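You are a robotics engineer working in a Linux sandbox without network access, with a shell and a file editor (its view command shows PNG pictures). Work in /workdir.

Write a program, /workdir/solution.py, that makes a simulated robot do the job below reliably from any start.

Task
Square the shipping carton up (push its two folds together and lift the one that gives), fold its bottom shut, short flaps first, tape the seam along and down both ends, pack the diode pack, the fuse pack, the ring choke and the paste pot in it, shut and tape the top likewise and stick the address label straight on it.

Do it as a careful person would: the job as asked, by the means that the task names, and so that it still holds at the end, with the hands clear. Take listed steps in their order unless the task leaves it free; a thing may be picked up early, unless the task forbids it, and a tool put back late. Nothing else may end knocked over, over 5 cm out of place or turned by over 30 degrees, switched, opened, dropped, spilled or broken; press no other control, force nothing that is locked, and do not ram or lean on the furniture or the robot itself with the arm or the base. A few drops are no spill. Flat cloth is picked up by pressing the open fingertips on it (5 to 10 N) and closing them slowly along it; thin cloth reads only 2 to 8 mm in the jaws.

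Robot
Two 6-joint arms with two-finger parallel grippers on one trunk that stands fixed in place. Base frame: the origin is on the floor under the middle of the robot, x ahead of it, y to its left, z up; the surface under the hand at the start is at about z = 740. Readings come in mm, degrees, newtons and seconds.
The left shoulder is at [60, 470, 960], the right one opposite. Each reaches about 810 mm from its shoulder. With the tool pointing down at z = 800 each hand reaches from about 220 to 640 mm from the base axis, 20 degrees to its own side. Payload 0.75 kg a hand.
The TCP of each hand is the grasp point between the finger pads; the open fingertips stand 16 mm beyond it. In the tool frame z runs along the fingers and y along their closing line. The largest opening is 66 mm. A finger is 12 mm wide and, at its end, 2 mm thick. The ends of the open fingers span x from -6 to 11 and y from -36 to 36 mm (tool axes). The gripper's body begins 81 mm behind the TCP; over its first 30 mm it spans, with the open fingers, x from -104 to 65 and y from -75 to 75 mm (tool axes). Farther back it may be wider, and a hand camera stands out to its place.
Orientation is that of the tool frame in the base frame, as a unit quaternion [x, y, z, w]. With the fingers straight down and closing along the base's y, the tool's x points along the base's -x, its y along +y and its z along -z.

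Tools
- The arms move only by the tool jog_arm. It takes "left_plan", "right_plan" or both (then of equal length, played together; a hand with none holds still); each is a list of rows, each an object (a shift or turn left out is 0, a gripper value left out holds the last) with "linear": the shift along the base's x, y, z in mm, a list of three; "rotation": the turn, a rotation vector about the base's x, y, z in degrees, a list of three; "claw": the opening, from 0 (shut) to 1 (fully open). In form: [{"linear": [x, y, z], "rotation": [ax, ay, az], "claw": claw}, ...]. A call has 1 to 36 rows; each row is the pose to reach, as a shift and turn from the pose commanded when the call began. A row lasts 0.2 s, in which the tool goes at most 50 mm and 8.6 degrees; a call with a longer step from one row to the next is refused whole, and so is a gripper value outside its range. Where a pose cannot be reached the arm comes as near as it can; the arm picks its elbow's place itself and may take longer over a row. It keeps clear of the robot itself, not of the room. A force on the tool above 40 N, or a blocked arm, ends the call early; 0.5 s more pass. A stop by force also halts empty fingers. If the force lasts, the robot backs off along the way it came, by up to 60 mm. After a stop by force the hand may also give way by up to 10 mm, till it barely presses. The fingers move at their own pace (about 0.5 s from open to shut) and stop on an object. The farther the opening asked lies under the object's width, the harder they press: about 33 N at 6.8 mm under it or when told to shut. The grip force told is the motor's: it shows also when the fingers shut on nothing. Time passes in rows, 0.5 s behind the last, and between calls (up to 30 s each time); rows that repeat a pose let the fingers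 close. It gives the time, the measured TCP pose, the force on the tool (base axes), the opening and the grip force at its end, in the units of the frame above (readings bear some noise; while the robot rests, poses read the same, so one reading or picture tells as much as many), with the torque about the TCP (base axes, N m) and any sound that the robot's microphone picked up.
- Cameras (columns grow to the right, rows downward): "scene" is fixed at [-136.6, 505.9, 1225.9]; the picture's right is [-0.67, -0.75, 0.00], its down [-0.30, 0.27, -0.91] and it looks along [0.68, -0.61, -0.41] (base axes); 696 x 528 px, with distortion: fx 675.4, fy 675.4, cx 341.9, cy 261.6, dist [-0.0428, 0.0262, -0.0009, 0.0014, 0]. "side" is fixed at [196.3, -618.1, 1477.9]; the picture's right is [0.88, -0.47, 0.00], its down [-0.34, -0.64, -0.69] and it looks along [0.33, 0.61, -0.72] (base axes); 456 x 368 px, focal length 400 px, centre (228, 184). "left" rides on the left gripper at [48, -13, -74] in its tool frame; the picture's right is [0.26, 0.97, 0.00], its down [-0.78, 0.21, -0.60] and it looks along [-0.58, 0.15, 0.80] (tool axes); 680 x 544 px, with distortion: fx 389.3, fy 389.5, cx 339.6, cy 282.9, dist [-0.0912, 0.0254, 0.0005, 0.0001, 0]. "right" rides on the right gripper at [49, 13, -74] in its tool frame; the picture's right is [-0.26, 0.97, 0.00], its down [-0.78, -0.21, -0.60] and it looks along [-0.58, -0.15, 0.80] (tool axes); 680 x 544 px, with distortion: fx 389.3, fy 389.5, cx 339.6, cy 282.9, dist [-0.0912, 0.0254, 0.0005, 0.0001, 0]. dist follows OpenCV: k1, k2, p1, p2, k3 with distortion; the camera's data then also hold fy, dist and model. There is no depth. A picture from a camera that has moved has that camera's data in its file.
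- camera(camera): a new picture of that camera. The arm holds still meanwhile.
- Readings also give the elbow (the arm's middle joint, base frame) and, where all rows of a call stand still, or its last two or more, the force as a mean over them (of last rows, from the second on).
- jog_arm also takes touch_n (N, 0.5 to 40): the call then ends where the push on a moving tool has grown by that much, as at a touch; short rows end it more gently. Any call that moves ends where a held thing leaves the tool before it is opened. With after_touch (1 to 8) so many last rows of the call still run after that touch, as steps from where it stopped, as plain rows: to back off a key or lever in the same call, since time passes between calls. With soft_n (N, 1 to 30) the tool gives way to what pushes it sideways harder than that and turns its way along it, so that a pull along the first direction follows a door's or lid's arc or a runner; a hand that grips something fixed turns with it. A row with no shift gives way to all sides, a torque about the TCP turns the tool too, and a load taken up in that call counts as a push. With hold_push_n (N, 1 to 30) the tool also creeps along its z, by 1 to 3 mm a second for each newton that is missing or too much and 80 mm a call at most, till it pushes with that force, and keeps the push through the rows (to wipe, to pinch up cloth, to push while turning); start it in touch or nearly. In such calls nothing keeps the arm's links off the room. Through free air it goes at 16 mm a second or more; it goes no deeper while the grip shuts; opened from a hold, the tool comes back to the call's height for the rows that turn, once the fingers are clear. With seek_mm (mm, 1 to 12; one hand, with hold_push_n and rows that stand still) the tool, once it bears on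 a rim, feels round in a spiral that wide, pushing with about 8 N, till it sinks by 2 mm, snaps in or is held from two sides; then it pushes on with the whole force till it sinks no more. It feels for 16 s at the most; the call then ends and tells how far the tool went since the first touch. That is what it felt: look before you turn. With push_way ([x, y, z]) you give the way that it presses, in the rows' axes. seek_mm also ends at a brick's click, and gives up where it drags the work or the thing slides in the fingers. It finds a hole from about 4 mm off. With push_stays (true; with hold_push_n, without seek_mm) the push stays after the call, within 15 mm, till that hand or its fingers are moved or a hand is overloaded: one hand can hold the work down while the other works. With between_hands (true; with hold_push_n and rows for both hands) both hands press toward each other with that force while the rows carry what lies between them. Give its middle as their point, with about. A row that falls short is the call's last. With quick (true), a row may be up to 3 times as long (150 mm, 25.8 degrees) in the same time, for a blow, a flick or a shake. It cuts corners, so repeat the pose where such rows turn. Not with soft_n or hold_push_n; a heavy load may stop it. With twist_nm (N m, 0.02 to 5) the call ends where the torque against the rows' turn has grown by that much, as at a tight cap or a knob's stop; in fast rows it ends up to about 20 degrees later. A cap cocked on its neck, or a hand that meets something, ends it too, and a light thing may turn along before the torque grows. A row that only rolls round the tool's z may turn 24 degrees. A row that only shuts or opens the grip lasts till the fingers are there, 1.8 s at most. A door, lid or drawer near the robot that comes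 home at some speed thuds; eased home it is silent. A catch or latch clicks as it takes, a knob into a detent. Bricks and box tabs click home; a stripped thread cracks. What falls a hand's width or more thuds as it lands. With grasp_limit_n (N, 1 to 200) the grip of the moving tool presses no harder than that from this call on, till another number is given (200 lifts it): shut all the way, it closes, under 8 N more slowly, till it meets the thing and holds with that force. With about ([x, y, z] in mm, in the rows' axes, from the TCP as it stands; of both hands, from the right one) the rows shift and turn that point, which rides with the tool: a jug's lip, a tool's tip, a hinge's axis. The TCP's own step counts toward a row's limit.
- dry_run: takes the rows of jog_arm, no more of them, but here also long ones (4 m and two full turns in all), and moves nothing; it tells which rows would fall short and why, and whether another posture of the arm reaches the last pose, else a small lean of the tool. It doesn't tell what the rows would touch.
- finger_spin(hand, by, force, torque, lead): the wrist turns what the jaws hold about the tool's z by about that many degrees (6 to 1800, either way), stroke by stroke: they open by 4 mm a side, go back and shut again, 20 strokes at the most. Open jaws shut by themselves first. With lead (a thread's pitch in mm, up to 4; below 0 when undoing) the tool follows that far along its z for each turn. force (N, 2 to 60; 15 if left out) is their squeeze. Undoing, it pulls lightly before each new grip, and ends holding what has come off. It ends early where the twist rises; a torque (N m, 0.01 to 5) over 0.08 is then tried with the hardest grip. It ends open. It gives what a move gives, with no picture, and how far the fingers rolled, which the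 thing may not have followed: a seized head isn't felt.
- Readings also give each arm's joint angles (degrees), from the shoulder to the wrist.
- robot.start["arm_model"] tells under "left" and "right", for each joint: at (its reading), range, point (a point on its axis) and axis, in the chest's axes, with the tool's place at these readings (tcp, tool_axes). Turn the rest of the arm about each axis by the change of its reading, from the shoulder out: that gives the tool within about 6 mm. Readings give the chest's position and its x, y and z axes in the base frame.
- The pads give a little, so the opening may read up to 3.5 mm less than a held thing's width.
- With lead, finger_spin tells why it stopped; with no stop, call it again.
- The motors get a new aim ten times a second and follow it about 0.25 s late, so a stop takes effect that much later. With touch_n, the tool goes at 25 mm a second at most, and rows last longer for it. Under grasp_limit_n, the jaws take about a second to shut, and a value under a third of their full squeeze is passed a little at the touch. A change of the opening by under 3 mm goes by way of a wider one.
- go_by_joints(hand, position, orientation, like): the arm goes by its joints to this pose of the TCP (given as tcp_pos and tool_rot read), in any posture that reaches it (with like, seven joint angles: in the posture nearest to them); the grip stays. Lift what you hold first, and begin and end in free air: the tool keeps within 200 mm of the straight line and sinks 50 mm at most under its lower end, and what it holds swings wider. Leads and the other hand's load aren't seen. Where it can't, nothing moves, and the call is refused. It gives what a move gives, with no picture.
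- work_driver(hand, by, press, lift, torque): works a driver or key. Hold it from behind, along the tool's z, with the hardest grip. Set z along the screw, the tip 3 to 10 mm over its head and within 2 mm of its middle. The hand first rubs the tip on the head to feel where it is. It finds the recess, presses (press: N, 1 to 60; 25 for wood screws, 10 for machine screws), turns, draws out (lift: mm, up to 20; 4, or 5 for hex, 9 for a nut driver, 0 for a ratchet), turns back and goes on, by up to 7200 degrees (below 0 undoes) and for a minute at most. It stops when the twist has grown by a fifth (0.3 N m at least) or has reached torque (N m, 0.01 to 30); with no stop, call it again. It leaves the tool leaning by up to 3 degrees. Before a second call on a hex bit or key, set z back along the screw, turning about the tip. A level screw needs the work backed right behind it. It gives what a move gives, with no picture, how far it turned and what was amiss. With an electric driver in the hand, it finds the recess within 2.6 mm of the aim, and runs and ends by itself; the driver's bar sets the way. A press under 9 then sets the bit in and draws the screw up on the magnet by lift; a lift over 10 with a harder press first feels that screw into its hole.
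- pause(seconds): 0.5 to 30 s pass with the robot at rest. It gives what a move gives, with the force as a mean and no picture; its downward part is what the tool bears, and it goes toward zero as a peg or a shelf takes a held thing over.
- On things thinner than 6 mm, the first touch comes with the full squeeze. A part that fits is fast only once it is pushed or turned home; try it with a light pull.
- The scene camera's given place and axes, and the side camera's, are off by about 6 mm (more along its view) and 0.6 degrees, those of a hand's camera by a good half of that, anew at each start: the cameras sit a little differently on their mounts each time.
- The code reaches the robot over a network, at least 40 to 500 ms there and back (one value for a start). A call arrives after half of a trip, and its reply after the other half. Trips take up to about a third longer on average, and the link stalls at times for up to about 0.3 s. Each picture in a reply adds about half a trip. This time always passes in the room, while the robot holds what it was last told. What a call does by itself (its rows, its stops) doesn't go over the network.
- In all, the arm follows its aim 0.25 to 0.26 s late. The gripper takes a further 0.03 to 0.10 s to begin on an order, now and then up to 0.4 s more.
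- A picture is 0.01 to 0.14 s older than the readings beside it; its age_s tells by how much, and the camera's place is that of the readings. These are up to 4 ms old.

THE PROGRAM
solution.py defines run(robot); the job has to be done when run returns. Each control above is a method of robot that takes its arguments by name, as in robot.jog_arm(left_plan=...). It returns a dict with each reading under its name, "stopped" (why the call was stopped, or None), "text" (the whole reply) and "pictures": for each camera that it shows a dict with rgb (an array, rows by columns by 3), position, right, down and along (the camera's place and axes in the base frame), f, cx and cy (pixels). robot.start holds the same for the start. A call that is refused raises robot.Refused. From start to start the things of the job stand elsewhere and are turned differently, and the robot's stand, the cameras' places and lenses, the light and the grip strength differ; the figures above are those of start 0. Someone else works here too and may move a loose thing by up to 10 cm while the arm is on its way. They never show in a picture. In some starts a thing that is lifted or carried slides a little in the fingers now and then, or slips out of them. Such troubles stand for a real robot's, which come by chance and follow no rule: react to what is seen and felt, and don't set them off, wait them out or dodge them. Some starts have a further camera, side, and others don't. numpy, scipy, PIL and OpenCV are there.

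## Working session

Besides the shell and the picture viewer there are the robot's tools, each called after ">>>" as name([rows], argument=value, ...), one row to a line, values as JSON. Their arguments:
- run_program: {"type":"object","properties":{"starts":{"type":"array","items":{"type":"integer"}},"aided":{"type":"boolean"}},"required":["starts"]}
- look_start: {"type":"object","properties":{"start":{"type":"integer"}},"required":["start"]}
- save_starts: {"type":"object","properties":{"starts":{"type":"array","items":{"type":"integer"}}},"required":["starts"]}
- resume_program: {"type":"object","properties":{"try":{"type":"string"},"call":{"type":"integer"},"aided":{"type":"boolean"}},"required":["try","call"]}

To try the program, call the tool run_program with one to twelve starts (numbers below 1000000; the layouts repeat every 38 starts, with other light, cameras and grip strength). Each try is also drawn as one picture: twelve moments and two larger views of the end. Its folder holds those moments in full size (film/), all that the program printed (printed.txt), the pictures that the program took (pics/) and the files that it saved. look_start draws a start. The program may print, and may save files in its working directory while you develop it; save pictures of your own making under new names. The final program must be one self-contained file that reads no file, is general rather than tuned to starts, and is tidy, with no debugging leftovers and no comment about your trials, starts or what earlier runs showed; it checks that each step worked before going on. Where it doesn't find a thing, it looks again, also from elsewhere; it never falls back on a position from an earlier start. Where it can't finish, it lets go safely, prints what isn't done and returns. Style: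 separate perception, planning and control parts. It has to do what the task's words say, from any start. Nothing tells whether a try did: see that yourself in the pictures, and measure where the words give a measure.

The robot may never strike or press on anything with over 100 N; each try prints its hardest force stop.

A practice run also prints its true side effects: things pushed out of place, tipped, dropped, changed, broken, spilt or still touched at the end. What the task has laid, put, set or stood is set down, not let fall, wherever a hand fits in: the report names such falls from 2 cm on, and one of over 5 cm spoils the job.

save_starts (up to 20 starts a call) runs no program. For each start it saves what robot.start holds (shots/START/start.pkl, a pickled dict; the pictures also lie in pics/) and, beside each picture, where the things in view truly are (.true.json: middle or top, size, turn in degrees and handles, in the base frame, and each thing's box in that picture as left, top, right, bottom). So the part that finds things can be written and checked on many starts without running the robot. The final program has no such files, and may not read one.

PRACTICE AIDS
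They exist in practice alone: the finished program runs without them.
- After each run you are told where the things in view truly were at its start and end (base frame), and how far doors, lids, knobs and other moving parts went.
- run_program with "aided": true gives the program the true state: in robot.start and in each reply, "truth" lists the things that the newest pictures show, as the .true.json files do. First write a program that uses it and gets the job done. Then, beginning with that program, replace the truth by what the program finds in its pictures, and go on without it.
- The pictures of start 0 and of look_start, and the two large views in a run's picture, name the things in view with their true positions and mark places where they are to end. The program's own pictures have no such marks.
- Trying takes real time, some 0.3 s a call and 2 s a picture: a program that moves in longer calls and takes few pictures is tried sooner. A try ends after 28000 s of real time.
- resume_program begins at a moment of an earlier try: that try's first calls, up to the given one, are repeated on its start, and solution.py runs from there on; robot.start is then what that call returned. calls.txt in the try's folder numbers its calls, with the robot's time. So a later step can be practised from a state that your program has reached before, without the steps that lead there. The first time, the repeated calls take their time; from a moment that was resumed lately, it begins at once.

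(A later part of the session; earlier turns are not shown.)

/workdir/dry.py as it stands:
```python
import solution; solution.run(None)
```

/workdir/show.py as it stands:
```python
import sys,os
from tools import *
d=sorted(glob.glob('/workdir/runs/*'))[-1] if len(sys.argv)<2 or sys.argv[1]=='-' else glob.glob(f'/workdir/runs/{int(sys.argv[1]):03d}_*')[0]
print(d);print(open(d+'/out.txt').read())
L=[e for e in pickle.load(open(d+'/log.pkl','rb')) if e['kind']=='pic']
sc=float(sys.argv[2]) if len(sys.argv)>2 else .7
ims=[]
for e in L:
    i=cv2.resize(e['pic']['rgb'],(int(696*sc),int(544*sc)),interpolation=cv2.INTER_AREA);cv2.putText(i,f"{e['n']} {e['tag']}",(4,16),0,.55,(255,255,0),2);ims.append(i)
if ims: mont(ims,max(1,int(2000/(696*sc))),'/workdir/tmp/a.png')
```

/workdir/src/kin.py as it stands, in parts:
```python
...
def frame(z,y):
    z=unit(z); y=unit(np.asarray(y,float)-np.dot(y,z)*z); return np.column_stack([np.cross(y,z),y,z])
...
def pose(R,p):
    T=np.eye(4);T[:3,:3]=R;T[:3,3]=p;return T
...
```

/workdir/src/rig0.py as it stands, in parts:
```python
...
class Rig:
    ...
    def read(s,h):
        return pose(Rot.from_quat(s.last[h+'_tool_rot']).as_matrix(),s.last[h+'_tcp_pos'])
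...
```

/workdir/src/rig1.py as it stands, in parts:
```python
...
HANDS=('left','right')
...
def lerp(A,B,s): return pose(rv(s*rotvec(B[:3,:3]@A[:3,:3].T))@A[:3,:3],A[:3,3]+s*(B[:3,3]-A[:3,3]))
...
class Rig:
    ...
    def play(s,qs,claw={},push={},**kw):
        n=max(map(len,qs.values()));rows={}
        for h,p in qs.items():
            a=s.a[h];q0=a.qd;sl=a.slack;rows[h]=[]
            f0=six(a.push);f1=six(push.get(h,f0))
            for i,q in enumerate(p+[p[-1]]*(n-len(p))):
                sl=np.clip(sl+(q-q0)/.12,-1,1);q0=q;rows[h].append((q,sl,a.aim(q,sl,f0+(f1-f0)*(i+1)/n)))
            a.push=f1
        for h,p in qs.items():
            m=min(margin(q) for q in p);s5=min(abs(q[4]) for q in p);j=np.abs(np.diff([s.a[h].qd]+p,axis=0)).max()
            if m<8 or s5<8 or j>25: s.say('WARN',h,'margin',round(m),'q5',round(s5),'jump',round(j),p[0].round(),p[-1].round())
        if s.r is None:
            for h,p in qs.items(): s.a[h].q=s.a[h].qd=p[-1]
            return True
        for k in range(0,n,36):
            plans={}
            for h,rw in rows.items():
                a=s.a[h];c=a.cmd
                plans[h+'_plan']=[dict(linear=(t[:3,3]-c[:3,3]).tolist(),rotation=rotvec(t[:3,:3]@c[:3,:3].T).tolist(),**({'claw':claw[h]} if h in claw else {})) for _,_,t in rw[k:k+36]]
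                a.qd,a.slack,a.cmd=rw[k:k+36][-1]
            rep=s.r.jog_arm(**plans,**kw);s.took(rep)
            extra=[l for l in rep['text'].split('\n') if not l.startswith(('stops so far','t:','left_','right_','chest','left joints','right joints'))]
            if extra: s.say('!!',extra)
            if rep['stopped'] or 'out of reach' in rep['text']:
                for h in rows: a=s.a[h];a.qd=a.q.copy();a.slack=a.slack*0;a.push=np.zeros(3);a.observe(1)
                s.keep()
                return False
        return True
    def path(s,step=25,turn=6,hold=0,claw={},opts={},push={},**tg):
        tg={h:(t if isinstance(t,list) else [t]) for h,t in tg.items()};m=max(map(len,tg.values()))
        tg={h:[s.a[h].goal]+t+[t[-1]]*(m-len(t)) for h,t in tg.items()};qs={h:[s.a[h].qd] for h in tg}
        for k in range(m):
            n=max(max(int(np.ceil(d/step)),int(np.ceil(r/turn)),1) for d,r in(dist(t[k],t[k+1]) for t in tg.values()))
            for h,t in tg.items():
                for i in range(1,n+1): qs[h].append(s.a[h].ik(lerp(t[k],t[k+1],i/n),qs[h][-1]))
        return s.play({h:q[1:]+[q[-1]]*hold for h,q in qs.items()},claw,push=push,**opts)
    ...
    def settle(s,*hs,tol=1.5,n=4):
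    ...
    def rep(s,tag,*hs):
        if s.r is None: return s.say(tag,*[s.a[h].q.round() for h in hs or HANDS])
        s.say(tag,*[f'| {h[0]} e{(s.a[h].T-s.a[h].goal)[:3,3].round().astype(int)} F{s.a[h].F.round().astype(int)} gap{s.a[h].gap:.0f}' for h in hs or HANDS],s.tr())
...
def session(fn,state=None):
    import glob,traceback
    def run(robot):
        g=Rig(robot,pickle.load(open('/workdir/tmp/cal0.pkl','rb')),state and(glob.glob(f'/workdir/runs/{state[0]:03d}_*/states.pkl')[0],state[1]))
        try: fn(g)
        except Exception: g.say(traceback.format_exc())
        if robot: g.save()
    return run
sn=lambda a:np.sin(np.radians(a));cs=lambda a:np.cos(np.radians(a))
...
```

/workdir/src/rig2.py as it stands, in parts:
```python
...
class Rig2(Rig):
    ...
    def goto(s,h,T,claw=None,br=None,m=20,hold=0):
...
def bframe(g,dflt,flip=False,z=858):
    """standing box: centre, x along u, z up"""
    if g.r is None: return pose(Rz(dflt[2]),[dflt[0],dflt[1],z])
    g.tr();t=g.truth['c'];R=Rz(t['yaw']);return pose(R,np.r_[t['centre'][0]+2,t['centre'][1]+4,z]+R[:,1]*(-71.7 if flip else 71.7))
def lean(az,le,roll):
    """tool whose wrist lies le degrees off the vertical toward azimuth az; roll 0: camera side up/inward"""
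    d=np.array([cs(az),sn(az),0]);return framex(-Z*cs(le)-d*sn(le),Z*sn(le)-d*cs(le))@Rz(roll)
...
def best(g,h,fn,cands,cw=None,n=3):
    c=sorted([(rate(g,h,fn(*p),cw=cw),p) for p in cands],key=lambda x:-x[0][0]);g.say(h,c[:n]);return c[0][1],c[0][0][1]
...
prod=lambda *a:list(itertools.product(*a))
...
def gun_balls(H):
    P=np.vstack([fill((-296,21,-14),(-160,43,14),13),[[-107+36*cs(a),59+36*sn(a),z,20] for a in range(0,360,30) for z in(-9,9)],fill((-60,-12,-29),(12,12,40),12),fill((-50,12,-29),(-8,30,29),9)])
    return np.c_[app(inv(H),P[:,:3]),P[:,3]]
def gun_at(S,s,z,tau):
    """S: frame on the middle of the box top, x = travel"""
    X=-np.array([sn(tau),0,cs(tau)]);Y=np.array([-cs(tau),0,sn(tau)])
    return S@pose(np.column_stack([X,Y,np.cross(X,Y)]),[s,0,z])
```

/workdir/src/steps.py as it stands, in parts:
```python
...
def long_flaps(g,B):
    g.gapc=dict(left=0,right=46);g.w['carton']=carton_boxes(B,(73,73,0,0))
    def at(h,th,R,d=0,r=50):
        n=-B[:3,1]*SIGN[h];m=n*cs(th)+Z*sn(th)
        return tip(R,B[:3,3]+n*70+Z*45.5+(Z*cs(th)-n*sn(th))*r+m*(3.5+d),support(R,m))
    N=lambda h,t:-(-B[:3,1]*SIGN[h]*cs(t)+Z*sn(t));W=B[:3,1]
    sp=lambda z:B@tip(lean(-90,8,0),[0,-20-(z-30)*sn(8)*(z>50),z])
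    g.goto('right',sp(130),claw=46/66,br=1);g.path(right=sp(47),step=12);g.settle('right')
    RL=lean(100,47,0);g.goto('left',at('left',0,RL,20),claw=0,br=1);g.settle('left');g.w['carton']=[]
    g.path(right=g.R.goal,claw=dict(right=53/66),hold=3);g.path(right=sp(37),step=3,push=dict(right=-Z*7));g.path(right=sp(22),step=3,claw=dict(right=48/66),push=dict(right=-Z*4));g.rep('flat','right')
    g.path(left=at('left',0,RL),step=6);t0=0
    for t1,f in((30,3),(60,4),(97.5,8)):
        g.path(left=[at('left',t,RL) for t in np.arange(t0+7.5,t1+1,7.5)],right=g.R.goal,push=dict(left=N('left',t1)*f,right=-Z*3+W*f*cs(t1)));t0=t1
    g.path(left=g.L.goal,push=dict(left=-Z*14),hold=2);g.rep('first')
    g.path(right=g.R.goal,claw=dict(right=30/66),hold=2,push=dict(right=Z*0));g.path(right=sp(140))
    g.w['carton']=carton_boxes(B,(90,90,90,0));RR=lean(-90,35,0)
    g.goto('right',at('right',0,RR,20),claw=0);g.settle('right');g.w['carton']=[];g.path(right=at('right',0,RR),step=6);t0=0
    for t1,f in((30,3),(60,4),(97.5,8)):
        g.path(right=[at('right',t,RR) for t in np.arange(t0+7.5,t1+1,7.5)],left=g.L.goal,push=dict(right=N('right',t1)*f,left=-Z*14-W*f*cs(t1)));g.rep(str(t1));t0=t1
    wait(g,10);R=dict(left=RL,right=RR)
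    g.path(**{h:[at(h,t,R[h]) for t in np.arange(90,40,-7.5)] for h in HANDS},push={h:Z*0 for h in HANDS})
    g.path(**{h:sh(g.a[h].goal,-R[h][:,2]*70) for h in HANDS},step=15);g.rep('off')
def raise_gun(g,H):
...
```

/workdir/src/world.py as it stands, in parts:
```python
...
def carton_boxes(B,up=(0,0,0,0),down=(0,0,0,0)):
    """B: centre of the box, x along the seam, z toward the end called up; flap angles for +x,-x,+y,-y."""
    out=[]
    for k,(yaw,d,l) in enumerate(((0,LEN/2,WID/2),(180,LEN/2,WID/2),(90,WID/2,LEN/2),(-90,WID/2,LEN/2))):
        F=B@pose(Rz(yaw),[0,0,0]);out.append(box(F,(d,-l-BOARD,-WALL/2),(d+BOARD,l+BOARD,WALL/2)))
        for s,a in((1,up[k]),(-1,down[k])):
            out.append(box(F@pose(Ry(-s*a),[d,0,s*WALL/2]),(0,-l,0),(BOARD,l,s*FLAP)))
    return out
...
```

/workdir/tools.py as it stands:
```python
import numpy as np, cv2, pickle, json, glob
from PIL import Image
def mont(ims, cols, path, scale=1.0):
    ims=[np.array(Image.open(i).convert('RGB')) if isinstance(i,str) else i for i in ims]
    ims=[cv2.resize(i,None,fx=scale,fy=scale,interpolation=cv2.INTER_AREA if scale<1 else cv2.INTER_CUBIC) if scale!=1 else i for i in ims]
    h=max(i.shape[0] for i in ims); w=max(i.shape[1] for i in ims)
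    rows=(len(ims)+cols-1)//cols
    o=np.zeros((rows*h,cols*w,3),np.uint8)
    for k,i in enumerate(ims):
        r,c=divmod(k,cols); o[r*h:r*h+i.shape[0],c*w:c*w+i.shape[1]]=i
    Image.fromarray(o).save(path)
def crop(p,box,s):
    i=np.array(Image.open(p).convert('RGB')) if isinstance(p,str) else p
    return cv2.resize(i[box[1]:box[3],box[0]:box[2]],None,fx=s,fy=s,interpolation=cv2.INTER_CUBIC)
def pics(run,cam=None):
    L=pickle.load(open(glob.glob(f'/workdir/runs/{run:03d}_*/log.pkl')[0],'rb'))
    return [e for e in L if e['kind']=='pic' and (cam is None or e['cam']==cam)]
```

```bash
cd /workdir; python3 - <<'E'
s=open('src/rig1.py').read()
s=s.replace("for h in rows: a=s.a[h];a.qd=a.q.copy();a.slack=a.slack*0","for h in (HANDS if rep['stopped'] else rows): a=s.a[h];a.qd=a.q.copy();a.slack=a.slack*0")
open('src/rig1.py','w').write(s)
s=open('src/steps.py').read()
s=s.replace("g.path(right=sp(140))\n","g.rep('shutup');g.path(right=sp(140));g.rep('out')\n").replace("g.path(right=at('right',0,RR),step=6);t0=0\n    for t1,f in((30,3),(60,4),(97.5,8)):","g.rep('by');g.path(right=at('right',0,RR),step=6);t0=0;g.rep('touch')\n    for t1,f in((15,2),(30,3),(60,4),(97.5,8)):")
s+='''def move_box(g,B,B1,up):
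    Bs=[lerp(B,B1,s) for s in np.linspace(0,1,5)];g.gapc['right']=30;g.w['carton']=carton_boxes(B,up)
    pin=lambda b,le,ro,d=0:b@pose(frame([-sn(le),0,-cs(le)],[0,ro,0]),[0,-71.7,100+d])
    p,br=best(g,'right',lambda le,ro:[pin(B,le,ro,50)]+[pin(b,le,ro) for b in Bs],prod((-20,0,20),(1,-1)),[carton_boxes(b,up) for b in [B]+Bs])
    g.goto('right',pin(B,*p,50),claw=.45,br=br);g.path(right=pin(B,*p),step=12);g.settle('right');g.path(right=pin(B,*p),claw=dict(right=0),hold=3)
    g.w['carton']=[];g.path(right=[pin(b,*p,1) for b in Bs],turn=4,step=15);g.path(right=g.R.goal,claw=dict(right=.4),hold=3);g.path(right=pin(Bs[-1],*p,60));g.rep('moved','right')
H=pose(frame([0,0,-1],[0,1,0]),[-190,32,-8])
'''
open('src/steps.py','w').write(s)
E
cat > solution.py <<'E'
import sys; sys.path.insert(0,'/workdir/src')
from steps import *
def job(g):
    B=bframe(g,(431,-90,-2));move_box(g,B,pose(Rz(0),[412,-135,858]),(73,73,0,0))
    B=bframe(g,(412,-135,0));long_flaps(g,B)
    B=bframe(g,(412,-125,0));g.w['carton']=carton_boxes(B,(88,88,53,53))
    g.watch=('c','red tape gun');raise_gun(g,H)
run=session(job,(28,136))
E
python3 dry.py | grep -i -E "warn|near|error|trace"
```

```text
136   near right table.held:0@0/12
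136   near right table.held:0@11/12
```

>>> resume_program(try="028_start0", call=136, aided=true)

```text
start 0: the program ran to its end; ended at 460 s after 49 calls; force stops 0; side effects: parcel gun is still touched; picture: runs/034_start0/film.png
truly, at the start (base frame, mm): shipping carton middle [476.0, -103.0, 742.0], turned -80.0 degrees; diode pack middle [593.0, 246.0, 759.0], turned -83.0 degrees; shipping carton inside top [437.0, -110.0, 813.0], turned -80.0 degrees; fuse pack middle [604.0, 150.0, 760.0], turned -83.0 degrees; ring choke middle [517.0, 240.0, 756.0], turned -83.0 degrees; paste pot middle [528.0, 146.0, 760.0], turned -83.0 degrees; address label middle [344.0, 214.0, 815.0], turned -93.0 degrees; label feeder middle [370.0, 213.0, 777.0], turned -93.0 degrees; shipping carton left bottom flap middle [395.0, -87.0, 748.0], turned to 0.0 degrees (shut 90.0, open 0.0); shipping carton front bottom flap middle [396.0, -117.0, 742.0], turned to 0.0 degrees (shut 90.0, open 0.0); shipping carton left wall middle [471.0, -74.0, 748.0], turned to 2.0 degrees (shut 90.0, open 0.0); shipping carton back bottom flap middle [419.0, -255.0, 751.0], turned to 0.0 degrees (shut 90.0, open 0.0); goods tray middle [560.0, 200.0, 746.0], turned -83.0 degrees; shipping carton left top flap middle [548.0, -61.0, 748.0], turned to 0.0 degrees (shut 90.0, open 0.0); shipping carton right bottom flap middle [428.0, -284.0, 744.0], turned to -0.0 degrees (shut 90.0, open 0.0); shipping carton back wall middle [499.0, -241.0, 751.0], turned to 178.0 degrees (shut 90.0, open 0.0)
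truly, at the end (base frame, mm): shipping carton middle [405.0, -175.0, 856.0], turned -5.0 degrees; diode pack middle [593.0, 246.0, 759.0], turned -83.0 degrees; fuse pack middle [604.0, 150.0, 760.0], turned -83.0 degrees; ring choke middle [517.0, 240.0, 756.0], turned -83.0 degrees; paste pot middle [528.0, 146.0, 760.0], turned -83.0 degrees; address label middle [344.0, 214.0, 815.0], turned -93.0 degrees; shipping carton back bottom flap middle [421.0, -61.0, 925.0], turned to 51.2 degrees (shut 90.0, open 0.0); red tape gun middle [538.0, -498.0, 943.0], turned 166.0 degrees; shipping carton left bottom flap middle [348.0, -100.0, 899.0], turned to 88.4 degrees (shut 90.0, open 0.0); shipping carton front bottom flap middle [407.0, -152.0, 929.0], turned to 42.1 degrees (shut 90.0, open 0.0); shipping carton back wall middle [424.0, -33.0, 856.0], turned to 92.8 degrees (shut 90.0, open 0.0); shipping carton right bottom flap middle [481.0, -108.0, 899.0], turned to 88.6 degrees (shut 90.0, open 0.0); shipping carton left wall middle [313.0, -96.0, 856.0], turned to 87.2 degrees (shut 90.0, open 0.0); shipping carton right wall middle [516.0, -112.0, 856.0], turned to 87.2 degrees (shut 90.0, open 0.0); shipping carton back top flap middle [423.0, -34.0, 775.0], turned to 1.8 degrees (shut 90.0, open 0.0); shipping carton left top flap middle [313.0, -96.0, 779.0], turned to -0.0 degrees (shut 90.0, open 0.0)
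truly, parts that move: shipping carton left bottom flap turns from 90 (shut) to 0 (open) degrees: 0 at the start, 0 to 98.3 on the way, 88.4 at the end; shipping carton front bottom flap turns from 90 (shut) to 0 (open) degrees: 0 at the start, -0.4 to 73.5 on the way, 42.1 at the end; shipping carton left wall turns from 90 (shut) to 0 (open) degrees: 2 at the start, 2 to 87.3 on the way, 87.2 at the end; shipping carton back bottom flap turns from 90 (shut) to 0 (open) degrees: 0 at the start, 0 to 90.5 on the way, 51.2 at the end; shipping carton left top flap turns from 90 (shut) to 0 (open) degrees: 0 at the start, 0 to 0 on the way, -0 at the end; shipping carton right bottom flap turns from 90 (shut) to 0 (open) degrees: -0 at the start, -0 to 94.9 on the way, 88.6 at the end; shipping carton back wall turns from 90 (shut) to 0 (open) degrees: 178 at the start, 92.7 to 178 on the way, 92.8 at the end; shipping carton front top flap turns from 90 (shut) to 0 (open) degrees: 0.3 at the start, -1.6 to 4.2 on the way, -1.3 at the end
```

```bash
cd /workdir; python3 show.py - .7
```

```text
/workdir/runs/034_start0
136 right [((44, 1, 'lim'), (-20, -1)), ((33, 1, 'lim'), (0, 1)), ((32, 1, 'carton'), (-20, 1))]
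142 settle 3 [array([2.5, 0.5])]
146 moved | r e[0 0 2] F[ 2  0 -5] gap26 lbf=72.7 lw=87.1 rbf=73.0 c[407.0, -214.0, 856.0]y-1.0t90
149 settle 0 [array([1.2, 0.4])]
152 settle 2 [array([1.2, 0.1])]
155 flat | r e[-2  0 -2] F[2 1 6] gap44 btf=1.6 ftf=-0.6 lbf=97.5 lw=87.3 rbf=94.1 c[404.0, -213.0, 856.0]y-2.0t90
160 first | l e[2 1 4] F[-1  2 12] gap0 | r e[ 2 -5 -3] F[6 3 5] gap44 bbf=90.5 btf=1.2 ftf=4.2 lbf=98.3 lw=87.2 rbf=94.9 c[407.0, -218.0, 856.0]y-3.0t90
161 shutup | l e[1 1 4] F[-1  2 13] gap0 | r e[ 2 -4 -4] F[-1 -4  2] gap31 bbf=90.5 btf=1.3 fbf=0.7 ftf=4.0 lbf=92.4 lw=87.2 rbf=94.8 c[407.0, -218.0, 856.0]y-3.0t90
162 out | l e[1 1 4] F[ 0  2 16] gap0 | r e[0 3 1] F[ 0  2 -5] gap31 bbf=90.5 btf=1.3 fbf=0.7 ftf=4.0 lbf=91.5 lw=87.2 rbf=94.1 c[407.0, -218.0, 856.0]y-3.0t90
167 settle 3 [array([2. , 0.5])]
167 by | l e[1 0 4] F[ 0  2 14] gap0 | r e[-1  0 -2] F[10  3 -1] gap0 bbf=90.3 btf=1.3 fbf=0.7 ftf=3.9 lbf=90.0 lw=87.2 rbf=90.0 c[407.0, -218.0, 856.0]y-3.0t90
168 touch | l e[1 0 4] F[ 0  1 14] gap0 | r e[ 0 -1  1] F[-8 -4  0] gap0 bbf=90.3 btf=1.4 fbf=0.7 ftf=3.8 lbf=90.0 lw=87.2 rbf=90.0 c[407.0, -218.0, 856.0]y-3.0t90
169 15 | l e[-3 -3  4] F[-4  7 13] gap0 | r e[ 1 -4 -1] F[-7 -6  0] gap0 bbf=90.3 btf=6.7 fbf=4.8 ftf=-1.3 lbf=90.0 lw=87.2 rbf=90.0 c[407.0, -211.0, 856.0]y-3.0t90
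170 30 | l e[-6 -4  1] F[-4  7 12] gap0 | r e[-1 -1  0] F[-8 -6  0] gap0 bbf=90.3 btf=7.5 fbf=5.2 ftf=-1.3 lbf=90.0 lw=87.2 rbf=90.0 c[408.0, -194.0, 856.0]y-3.0t90
171 60 | l e[-6 -3  1] F[-6  8 13] gap0 | r e[ 3 -4  6] F[-6 -7  8] gap0 bbf=90.4 btf=7.8 fbf=30.3 ftf=-1.6 lbf=90.0 lw=87.2 rbf=90.0 c[408.0, -194.0, 856.0]y-3.0t90
172 97.5 | l e[-5 -4  1] F[ 1 -4 14] gap0 | r e[ 3  1 11] F[ 4  2 18] gap0 bbf=90.3 btf=7.1 fbf=73.5 ftf=-0.9 lbf=90.0 lw=87.2 rbf=90.0 c[408.0, -195.0, 856.0]y-3.0t90
175 off | l e[ 0 -2 -6] F[  9 -12  -2] gap0 | r e[-1  1  1] F[ 1  1 -5] gap0 bbf=51.2 btf=1.8 fbf=42.1 ftf=-1.3 lbf=88.4 lw=87.2 rbf=88.6 c[405.0, -175.0, 856.0]y-5.0t90
181 settle 3 [array([1.7, 0.5])]
182 shut | r e[-1  1 -1] F[5 0 0] gap22 bbf=51.2 btf=1.8 fbf=42.1 lbf=88.4 lw=87.2 rbf=88.6 c[405.0, -175.0, 856.0]y-5.0t90 red tape gun[466.0, -467.0, 769.0]y15.0t0
183 half | r e[ 1 -1  0] F[-10  -1  -1] gap22 bbf=51.2 btf=1.8 fbf=42.1 ftf=-1.3 lbf=88.4 lw=87.2 rbf=88.6 c[405.0, -175.0, 856.0]y-5.0t90 red tape gun[486.0, -382.0, 843.0]y-28.0t33
184 raised | r e[0 0 1] F[ 9 -2 -6] gap22 bbf=51.2 btf=1.8 fbf=42.1 lbf=88.4 lw=87.2 rbf=88.6 c[405.0, -175.0, 856.0]y-5.0t90 red tape gun[525.0, -421.0, 885.0]y-72.0t65
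185 hanging | r e[ 0  1 -2] F[-8  4 -2] gap22 bbf=51.2 btf=1.8 fbf=42.1 lbf=88.4 lw=87.2 rbf=88.6 c[405.0, -175.0, 856.0]y-5.0t90 red tape gun[538.0, -498.0, 942.0]y171.0t90
```

```bash
cd /workdir
cat > solution.py <<'E'
import sys; sys.path.insert(0,'/workdir/src')
from steps import *
def job(g):
    g.watch=('c','red tape gun');B=bframe(g,(413,-100,-5));g.w['gun']=[];g.w['carton']=carton_boxes(B,(88,88,53,45));g.held['right']=gun_balls(H);g.gapc['right']=22
    S=B@pose(Rz(180),[0,0,49]);g.say(B[:3,3])
    G=lambda s,z,t:gun_at(S,s,z,t)@H
    RL=lean(150,35,0);P=lambda u,z,w=0:tip(RL,app(B,[u,w,49+z]))
    g.goto('left',P(-45,70),claw=1);g.settle('left');g.w['carton']=[]
    g.path(left=P(-45,1),step=6,push=dict(left=-Z*22),hold=2);g.rep('pressed');g.w['carton']=carton_boxes(B,(90,90,90,90))
    g.goto('right',sh(G(-135,-50,6),[0,-130,0]),br=None);g.path(right=G(-130,-50,6));g.settle('right');g.rep('ready');g.pic('side')
    X=S[:3,0];Wr=lambda F,t=3:np.r_[F+Z*5,np.cross((gun_at(S,0,0,t)[:3,3]-G(0,0,t)[:3,3])/1000,F)]
    g.path(right=G(-116,-50,6),step=4);g.rep('touch')
    g.path(right=G(-116,-50,6),push=dict(right=Wr(X*4),left=-Z*22-X*3),hold=2);g.rep('4N');g.pic('side')
    g.path(right=G(-116,-25,6),step=5);g.rep('up')
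    g.path(right=G(-116,0,6),step=5);g.rep('up');g.pic('side')
    g.path(right=[G(-103.5-12.5*cs(a),12.5*sn(a),6) for a in (30,60,90)],push=dict(right=Wr(-Z*6+X*3)));g.rep('edge');g.pic('scene')
    g.path(right=G(-70,12.5,6),step=6);g.rep('top')
    g.path(right=G(-30,12.5,0),step=6);g.rep('top');g.pic('scene');g.pic('side')
run=session(job,(34,185))
E
python3 dry.py
```

```text
185 [ 413. -100.  858.]
185 settle 0 [array([0., 0.])]
185 pressed [ 69.  43.  59. 154. -56.  51.] [-24.  43.  75.  75. 113.  60.]
185 settle 0 [array([0., 0.])]
185 ready [ 69.  43.  59. 154. -56.  51.] [19. 37. 75. 97. 70. 59.]
185 touch [ 69.  43.  59. 154. -56.  51.] [20. 35. 80. 98. 69. 57.]
185 4N [ 69.  43.  59. 154. -56.  51.] [20. 35. 80. 98. 69. 57.]
185 up [ 69.  43.  59. 154. -56.  51.] [20. 33. 78. 96. 69. 61.]
185 up [ 69.  43.  59. 154. -56.  51.] [20. 31. 76. 95. 68. 65.]
185 edge [ 69.  43.  59. 154. -56.  51.] [21. 28. 78. 95. 68. 65.]
185 top [ 69.  43.  59. 154. -56.  51.] [22. 23. 87. 97. 66. 61.]
185 top [ 69.  43.  59. 154. -56.  51.] [24. 20. 93. 99. 66. 64.]
```

```bash
cd /workdir; sed -i 's/RL=lean(150,35,0)/RL=lean(135,38,0)/' solution.py; python3 dry.py
```

```text
185 [ 413. -100.  858.]
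185 settle 0 [array([0., 0.])]
185 pressed [ 67.  37.  69. 160. -41.  34.] [-24.  43.  75.  75. 113.  60.]
185 settle 0 [array([0., 0.])]
185 ready [ 67.  37.  69. 160. -41.  34.] [19. 37. 75. 97. 70. 59.]
185 touch [ 67.  37.  69. 160. -41.  34.] [20. 35. 80. 98. 69. 57.]
185 4N [ 67.  37.  69. 160. -41.  34.] [20. 35. 80. 98. 69. 57.]
185 up [ 67.  37.  69. 160. -41.  34.] [20. 33. 78. 96. 69. 61.]
185 up [ 67.  37.  69. 160. -41.  34.] [20. 31. 76. 95. 68. 65.]
185 edge [ 67.  37.  69. 160. -41.  34.] [21. 28. 78. 95. 68. 65.]
185 top [ 67.  37.  69. 160. -41.  34.] [22. 23. 87. 97. 66. 61.]
185 top [ 67.  37.  69. 160. -41.  34.] [24. 20. 93. 99. 66. 64.]
```

>>> resume_program(try="034_start0", call=185, aided=true)

```text
start 0: the program ran to its end; ended at 487 s after 20 calls; force stops 0; side effects: parcel back bottom is still touched; parcel front bottom is still touched; parcel gun is still touched; picture: runs/035_start0/film.png
truly, at the start (base frame, mm): shipping carton middle [476.0, -103.0, 742.0], turned -80.0 degrees; diode pack middle [593.0, 246.0, 759.0], turned -83.0 degrees; shipping carton inside top [437.0, -110.0, 813.0], turned -80.0 degrees; fuse pack middle [604.0, 150.0, 760.0], turned -83.0 degrees; ring choke middle [517.0, 240.0, 756.0], turned -83.0 degrees; paste pot middle [528.0, 146.0, 760.0], turned -83.0 degrees; address label middle [344.0, 214.0, 815.0], turned -93.0 degrees; label feeder middle [370.0, 213.0, 777.0], turned -93.0 degrees; shipping carton left bottom flap middle [395.0, -87.0, 748.0], turned to 0.0 degrees (shut 90.0, open 0.0); shipping carton front bottom flap middle [396.0, -117.0, 742.0], turned to 0.0 degrees (shut 90.0, open 0.0); shipping carton left wall middle [471.0, -74.0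, 748.0], turned to 2.0 degrees (shut 90.0, open 0.0); shipping carton back bottom flap middle [419.0, -255.0, 751.0], turned to 0.0 degrees (shut 90.0, open 0.0); goods tray middle [560.0, 200.0, 746.0], turned -83.0 degrees; shipping carton left top flap middle [548.0, -61.0, 748.0], turned to 0.0 degrees (shut 90.0, open 0.0); shipping carton right bottom flap middle [428.0, -284.0, 744.0], turned to -0.0 degrees (shut 90.0, open 0.0); shipping carton back wall middle [499.0, -241.0, 751.0], turned to 178.0 degrees (shut 90.0, open 0.0)
truly, at the end (base frame, mm): shipping carton middle [404.0, -192.0, 856.0], turned -4.0 degrees; diode pack middle [593.0, 246.0, 759.0], turned -83.0 degrees; shipping carton inside top [409.0, -120.0, 896.0], turned -4.0 degrees; fuse pack middle [604.0, 150.0, 760.0], turned -83.0 degrees; ring choke middle [517.0, 240.0, 756.0], turned -83.0 degrees; paste pot middle [528.0, 146.0, 760.0], turned -83.0 degrees; address label middle [344.0, 214.0, 815.0], turned -93.0 degrees; shipping carton left bottom flap middle [346.0, -117.0, 898.0], turned to 90.0 degrees (shut 90.0, open 0.0); shipping carton back bottom flap middle [418.0, -85.0, 902.0], turned to 90.3 degrees (shut 90.0, open 0.0); shipping carton front bottom flap middle [406.0, -156.0, 902.0], turned to 90.3 degrees (shut 90.0, open 0.0); shipping carton left wall middle [310.0, -113.0, 856.0], turned to 87.2 degrees (shut 90.0, open 0.0); red tape gun middle [522.0, -130.0, 1058.0], turned -2.0 degrees; shipping carton back wall middle [420.0, -49.0, 856.0], turned to 92.8 degrees (shut 90.0, open 0.0); shipping carton right bottom flap middle [478.0, -124.0, 898.0], turned to 90.0 degrees (shut 90.0, open 0.0); shipping carton left top flap middle [311.0, -113.0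, 779.0], turned to 0.0 degrees (shut 90.0, open 0.0); shipping carton back top flap middle [420.0, -50.0, 775.0], turned to 1.1 degrees (shut 90.0, open 0.0)
truly, parts that move: shipping carton left bottom flap turns from 90 (shut) to 0 (open) degrees: 0 at the start, 0 to 98.7 on the way, 90 at the end; shipping carton front bottom flap turns from 90 (shut) to 0 (open) degrees: 0 at the start, -0.4 to 90.3 on the way, 90.3 at the end; shipping carton left wall turns from 90 (shut) to 0 (open) degrees: 2 at the start, 2 to 87.3 on the way, 87.2 at the end; shipping carton back bottom flap turns from 90 (shut) to 0 (open) degrees: 0 at the start, -0.1 to 90.5 on the way, 90.3 at the end; shipping carton left top flap turns from 90 (shut) to 0 (open) degrees: 0 at the start, 0 to 0 on the way, 0 at the end; shipping carton right bottom flap turns from 90 (shut) to 0 (open) degrees: -0 at the start, -0 to 95.3 on the way, 90 at the end; shipping carton back wall turns from 90 (shut) to 0 (open) degrees: 178 at the start, 92.7 to 178 on the way, 92.8 at the end; shipping carton front top flap turns from 90 (shut) to 0 (open) degrees: 0.3 at the start, -1.7 to 3.8 on the way, 3.4 at the end
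```

```bash
cd /workdir; python3 show.py - .9
```

```text
/workdir/runs/035_start0
185 [ 413.5 -100.7  858. ]
187 joints left [-0.2 -0.   0.1 -1.1  0.5  1. ] 1.8 t: 463.0
188 settle 0 [array([1.1, 0.2])]
189 pressed | l e[-1 -1  0] F[ 1 -5 18] gap65 | r e[ 0  1 -3] F[ 1  0 -3] gap22 bbf=89.9 btf=1.3 fbf=90.3 ftf=3.4 lbf=90.0 lw=87.2 rbf=90.0 c[404.0, -192.0, 856.0]y-4.0t90 red tape gun[538.0, -498.0, 941.0]y147.0t91
192 settle 1 [array([1.3, 0.3])]
192 ready | l e[-1 -1 -1] F[ 1 -4 18] gap65 | r e[ 1  0 -1] F[-12  -3  -2] gap22 bbf=90.3 btf=1.1 fbf=90.3 lbf=90.0 lw=87.2 rbf=90.0 c[404.0, -192.0, 856.0]y-4.0t90 red tape gun[577.0, -128.0, 995.0]y-3.0t90
194 touch | l e[-1 -1  0] F[ 0 -4 17] gap65 | r e[ 4 -2 -6] F[16  4 -8] gap22 bbf=90.3 btf=1.1 fbf=90.3 lbf=90.0 lw=87.2 rbf=90.0 c[404.0, -192.0, 856.0]y-4.0t90 red tape gun[565.0, -128.0, 990.0]y-5.0t90
195 4N | l e[-1 -1 -1] F[ 1 -3 18] gap65 | r e[ 0  2 -6] F[13  4 -9] gap22 bbf=90.3 btf=1.1 fbf=90.3 lbf=90.0 lw=87.2 rbf=90.0 c[404.0, -192.0, 856.0]y-4.0t90 red tape gun[562.0, -125.0, 991.0]y-5.0t90
197 up | l e[-1 -1 -1] F[ 1 -3 17] gap65 | r e[-1  3 -7] F[  6   0 -12] gap22 bbf=90.3 btf=1.1 fbf=90.3 lbf=90.0 lw=87.2 rbf=90.0 c[404.0, -192.0, 856.0]y-4.0t90 red tape gun[562.0, -124.0, 1014.0]y-2.0t91
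198 up | l e[-1 -1 -1] F[ 1 -2 17] gap65 | r e[-1  3 -6] F[  5   1 -11] gap22 bbf=90.3 btf=1.1 fbf=90.3 lbf=90.0 lw=87.2 rbf=90.0 c[404.0, -192.0, 856.0]y-4.0t90 red tape gun[562.0, -123.0, 1040.0]y-3.0t90
200 edge | l e[-1 -1 -1] F[ 1 -2 17] gap65 | r e[  5  -2 -10] F[17  5 -6] gap22 bbf=90.3 btf=1.1 fbf=90.3 lbf=90.0 lw=87.2 rbf=90.0 c[404.0, -192.0, 856.0]y-4.0t90 red tape gun[557.0, -128.0, 1049.0]y-7.0t90
202 !! ['heard: rip, rip']
202 top | l e[-1 -1 -1] F[ 1  0 17] gap65 | r e[ 9 -7 -8] F[17  3 -5] gap22 bbf=90.3 btf=1.1 fbf=90.3 lbf=90.0 lw=87.2 rbf=90.0 c[404.0, -192.0, 856.0]y-4.0t90 red tape gun[535.0, -129.0, 1054.0]y-4.0t91
203 top | l e[-1 -1 -1] F[ 1 -2 17] gap65 | r e[ 12 -11  -3] F[17  3 -4] gap25 bbf=90.3 btf=1.1 fbf=90.3 lbf=90.0 lw=87.2 rbf=90.0 c[404.0, -192.0, 856.0]y-4.0t90 red tape gun[522.0, -130.0, 1058.0]y-2.0t92
```

View /workdir/tmp/a.png

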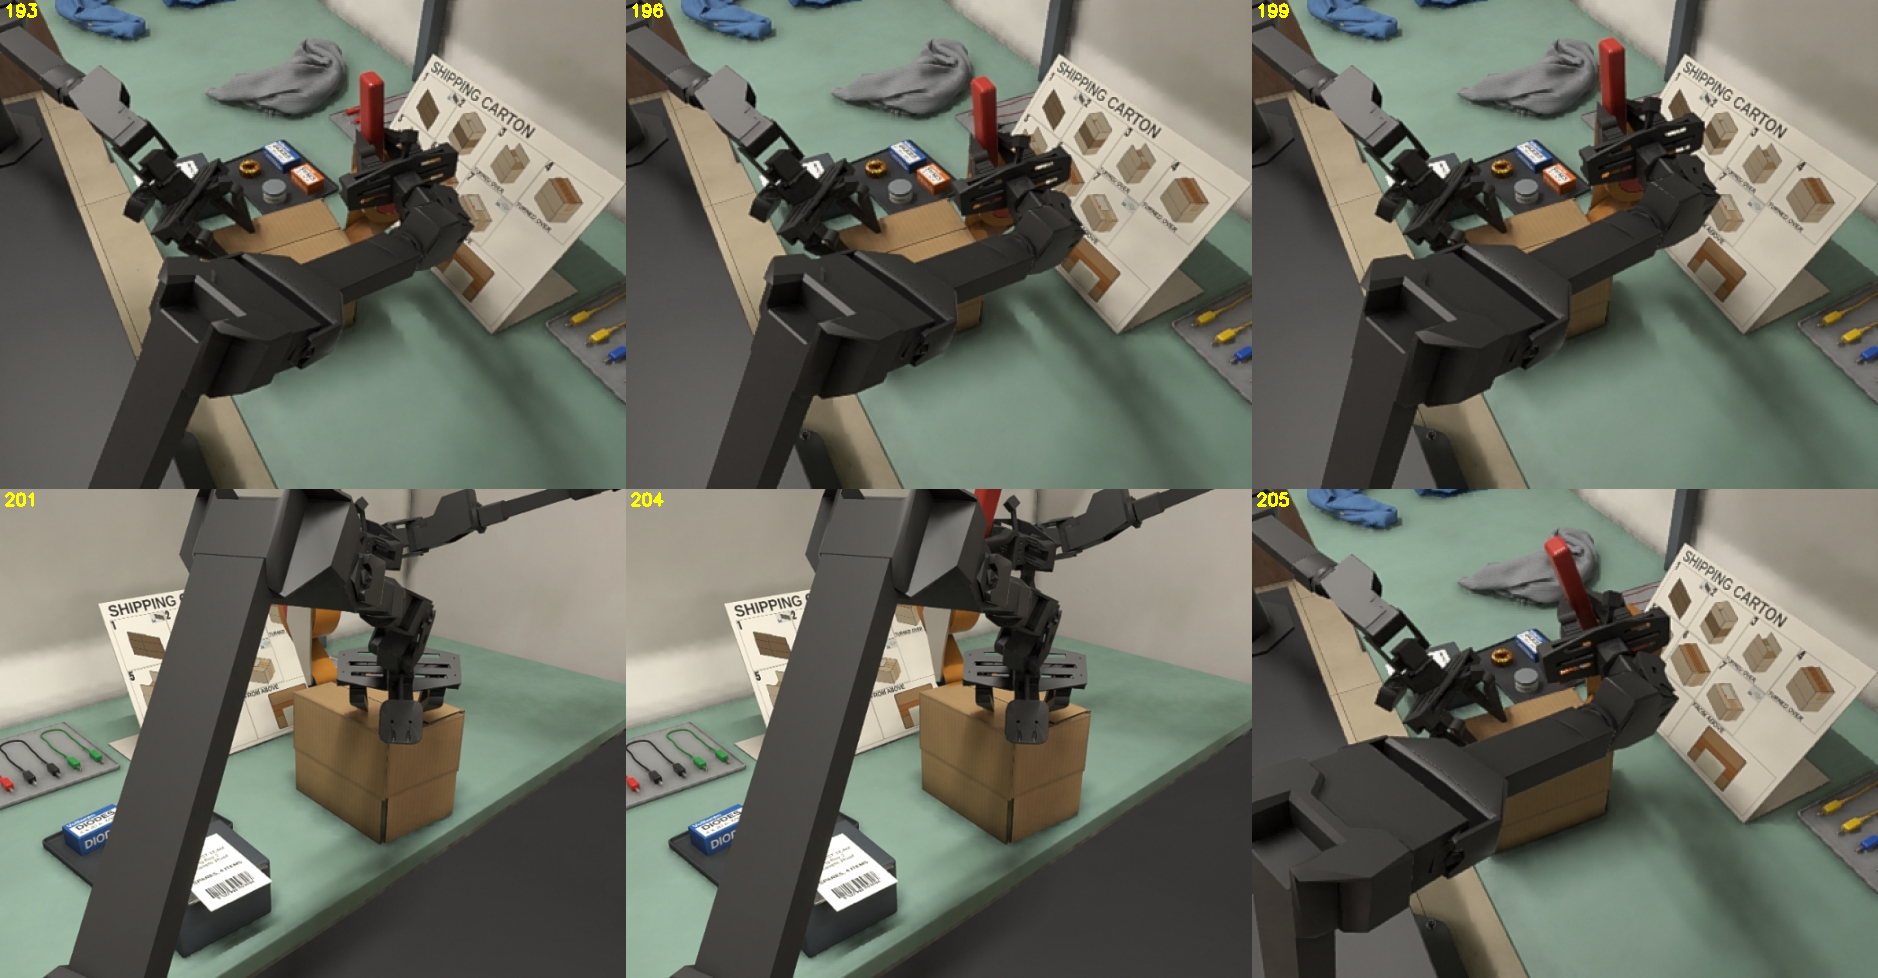

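```bash
cd /workdir; grep -l heard runs/*/out.txt; cat runs/017*/out.txt runs/018*/out.txt | cut -c1-200; python3 -c "
from tools import *
a=pics(35)
mont([crop(a[3]['pic']['rgb'],(290,120,450,280),5),crop(a[4]['pic']['rgb'],(290,120,450,280),5)],2,'tmp/a.png')
"
```

```text
runs/033_start0/out.txt
runs/035_start0/out.txt
26 settle 3 [array([1.6, 0.3]), array([4.3, 0.3])]
27 pic left  bbf=0.0 btf=0.0 bw=178.0 fbf=0.0 ftf=0.0 lbf=0.0 ltf=0.0 lw=2.0 c[476.0, -103.0, 742.0] y-80.0 t0 red tape gun[597.0, -227.0, 939.0] y-143.0 t90
28 pin | l p[472.5 -40.5 768.7] e[ 2.5 -4.8 11. ] F[-12.8  13.2   8.6] M[0.08, -0.01, -0.01] gap65.8 | r p[ 583.1 -216.3  997.5] e[1.1 0.6 5.1] F[ 7.6  1.2 -6.7] M[-0.14, 0.0, -0.09] gap21.6 lw=2.0 c[
29 z775 | r p[ 580.8 -215.9  974.3] e[-1.2  1.   6.9] F[ 1.1 -0.8 -0.1] M[-0.2, 0.27, 0.19] gap21.6 lw=2.0 c[481.0, -109.0, 742.0]y-81.0t0 red tape gun[595.0, -227.0, 917.0]y-117.0t90
30 z765 | r p[ 580.1 -216.1  963. ] e[-1.9  0.9  5.6] F[1.4 0.  0.4] M[-0.12, 0.27, 0.19] gap21.6 lw=2.0 c[481.0, -109.0, 742.0]y-81.0t0 red tape gun[594.0, -227.0, 906.0]y-127.0t90
31 z757 | r p[ 581.  -214.6  962.7] e[-1.   2.4 13.4] F[ 3.1 -0.6  5.8] M[-0.27, 0.44, 0.24] gap21.7 lw=2.0 c[481.0, -109.0, 742.0]y-81.0t0 red tape gun[595.0, -225.0, 905.0]y145.0t90
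32 pic left  bbf=0.0 btf=0.0 bw=178.0 fbf=0.0 ftf=0.0 lbf=0.0 ltf=0.0 lw=2.0 c[481.0, -109.0, 742.0] y-81.0 t0 red tape gun[595.0, -225.0, 905.0] y146.0 t90
33 x530 | r p[ 562.4 -214.7  962.6] e[ 0.4  2.2 12.2] F[16.3  2.1 -0.4] M[-0.04, 0.39, 0.22] gap21.6 lw=2.0 c[481.0, -110.0, 742.0]y-81.0t0 red tape gun[576.0, -225.0, 906.0]y-125.0t90
34 pic left  bbf=0.0 btf=0.0 bw=178.0 fbf=0.0 ftf=0.1 lbf=0.0 ltf=0.0 lw=2.0 c[481.0, -110.0, 742.0] y-81.0 t0 red tape gun[576.0, -225.0, 906.0] y-124.0 t90
35 x500 | r p[ 532.2 -214.9  962.5] e[ 0.2  2.1 12.1] F[15.   2.6 -1.7] M[-0.01, 0.3, 0.23] gap21.6 lw=2.0 c[481.0, -110.0, 742.0]y-81.0t0 red tape gun[546.0, -225.0, 906.0]y-113.0t90
36 pic left  bbf=0.0 btf=0.0 bw=178.0 fbf=0.0 ftf=0.1 lbf=0.0 ltf=0.0 lw=2.0 c[481.0, -110.0, 742.0] y-81.0 t0 red tape gun[546.0, -225.0, 906.0] y-112.0 t90
37 x460 | r p[ 492.1 -214.8  962.3] e[ 0.1  2.2 12. ] F[12.9  1.9 -1.2] M[0.02, 0.3, 0.19] gap21.6 lw=2.0 c[481.0, -110.0, 742.0]y-81.0t0 red tape gun[506.0, -224.0, 906.0]y-113.0t90
38 pic left  bbf=0.0 btf=0.0 bw=178.0 fbf=0.0 ftf=0.1 lbf=0.0 ltf=0.0 lw=2.0 c[481.0, -110.0, 742.0] y-81.0 t0 red tape gun[506.0, -224.0, 906.0] y-108.0 t90
39 up | r p[ 461.7 -216.9  987.3] e[-0.3  0.   5. ] F[12.3  3.2 -6.4] M[0.06, -0.1, -0.2] gap21.6 lw=2.0 c[481.0, -110.0, 742.0]y-81.0t0 red tape gun[475.0, -226.0, 930.0]y-126.0t89
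40 pic left  bbf=0.0 btf=0.0 bw=178.0 fbf=0.0 ftf=0.1 lbf=0.0 ltf=0.0 lw=2.0 c[481.0, -110.0, 742.0] y-81.0 t0 red tape gun[475.0, -226.0, 930.0] y-126.0 t89
41 pic scene  bbf=0.0 btf=0.0 bw=178.0 fbf=0.0 ftf=0.1 lbf=0.0 ltf=0.0 lw=2.0 c[481.0, -110.0, 742.0] y-81.0 t0 red tape gun[475.0, -226.0, 930.0] y-126.0 t89
42 up | r p[ 471.5 -215.9 1026.6] e[-0.5  1.1  4.2] F[  3.    2.7 -10. ] M[0.12, -0.12, -0.23] gap21.6 lw=2.0 c[481.0, -110.0, 742.0]y-81.0t0 red tape gun[485.0, -226.0, 970.0]y-118.0t89
43 pic left  bbf=0.0 btf=0.0 bw=178.0 fbf=0.0 ftf=0.1 lbf=0.0 ltf=0.0 lw=2.0 c[481.0, -110.0, 742.0] y-81.0 t0 red tape gun[485.0, -226.0, 970.0] y-118.0 t89
44 pic scene  bbf=0.0 btf=0.0 bw=178.0 fbf=0.0 ftf=0.1 lbf=0.0 ltf=0.0 lw=2.0 c[481.0, -110.0, 742.0] y-81.0 t0 red tape gun[485.0, -226.0, 970.0] y-117.0 t89
45 t0 | r p[ 552.4 -215.2  961.8] e[ 0.4  1.8 24.4] F[-1.3 -0.5 10.9] M[-0.09, 0.6, 0.18] gap21.7 lw=2.0 c[481.0, -110.0, 742.0]y-81.0t0 red tape gun[565.0, -226.0, 904.0]y-166.0t90
46 end | r p[ 504.9 -213.9  961.7] e[ 2.9  3.  24.3] F[11.   1.6  6.2] M[0.14, 0.42, 0.22] gap21.7 lw=2.0 c[481.0, -110.0, 742.0]y-81.0t0 red tape gun[518.0, -224.0, 905.0]y-135.0t89
48 pic left  bbf=0.0 btf=0.0 bw=178.0 fbf=0.1 ftf=0.1 lbf=0.0 ltf=0.0 lw=2.0 c[481.0, -110.0, 742.0] y-81.0 t0 red tape gun[494.0, -226.0, 929.0] y-121.0 t88
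49 !! ['right hand out of reach, approached as far as the arm can: row 8 (row 8: joint 6 at its end (1 is at the shoulder); short by 9.0 mm and 3.0 degrees)']
49 t50 | r p[ 372.2 -214.5  962.5] e[0. 0. 0.] F[ 9.2  4.1 -7.6] M[0.05, 0.29, 0.15] gap21.7 lw=2.0 c[481.0, -110.0, 742.0]y-81.0t0 red tape gun[418.0, -224.0, 930.0]y-4.0t88
50 !! ['right hand out of reach, approached as far as the arm can: row 1 (row 1: joint 6 at its end (1 is at the shoulder); short by 10.0 mm and 2.0 degrees)']
50 end | r p[ 366.5 -212.   962.4] e[0. 0. 0.] F[ 6.6  2.6 -8. ] M[-0.02, 0.23, -0.06] gap21.7 lw=2.0 c[481.0, -110.0, 742.0]y-81.0t0 red tape gun[412.0, -220.0, 930.0]y-2.0t89
51 !! ['right hand out of reach, approached as far as the arm can: row 1 (row 1: joint 6 at its end (1 is at the shoulder); short by 10.0 mm and 2.0 degrees)']
52 pic left  bbf=0.0 btf=0.0 bw=178.0 fbf=0.1 ftf=0.1 lbf=0.0 ltf=0.0 lw=2.0 c[481.0, -110.0, 742.0] y-81.0 t0 red tape gun[403.0, -213.0, 936.0] y2.0 t91
52 Traceback (most recent call last):
  File "/workdir/src/rig1.py", line 116, in run
    try: fn(g)
         ~~^^^
  File "solution.py", line 9, in job
    g.path(right=[gun(480,800,t),gun(520,780,t),gun(520,z,t)],step=15,hold=1);g.rep(f't{t}','right')
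    ~~~~~~^^^^^^^^^^^^^^^^^^^^^^^^^^^^^^^^^^^^^^^^^^^^^^^^^^^^^^^^^^^^^^^^^^^
  File "/workdir/src/rig1.py", line 74, in path
    for i in range(1,n+1): qs[h].append(s.a[h].ik(lerp(t[k],t[k+1],i/n),qs[h][-1]))
                                        ~~~~~~~~~^^^^^^^^^^^^^^^^^^^^^^^^^^^^^^^^^
  File "/workdir/src/rig1.py", line 30, in ik
    if q is None: raise RuntimeError(f'no ik {s.h} {T[:3,3]} {T[:3,2]}')
                  ^^^^^^^^^^^^^^^^^^^^^^^^^^^^^^^^^^^^^^^^^^^^^^^^^^^^^^
RuntimeError: no ik right [ 603.9 -217.   950.6] [-0.3  0.8 -0.6]
```

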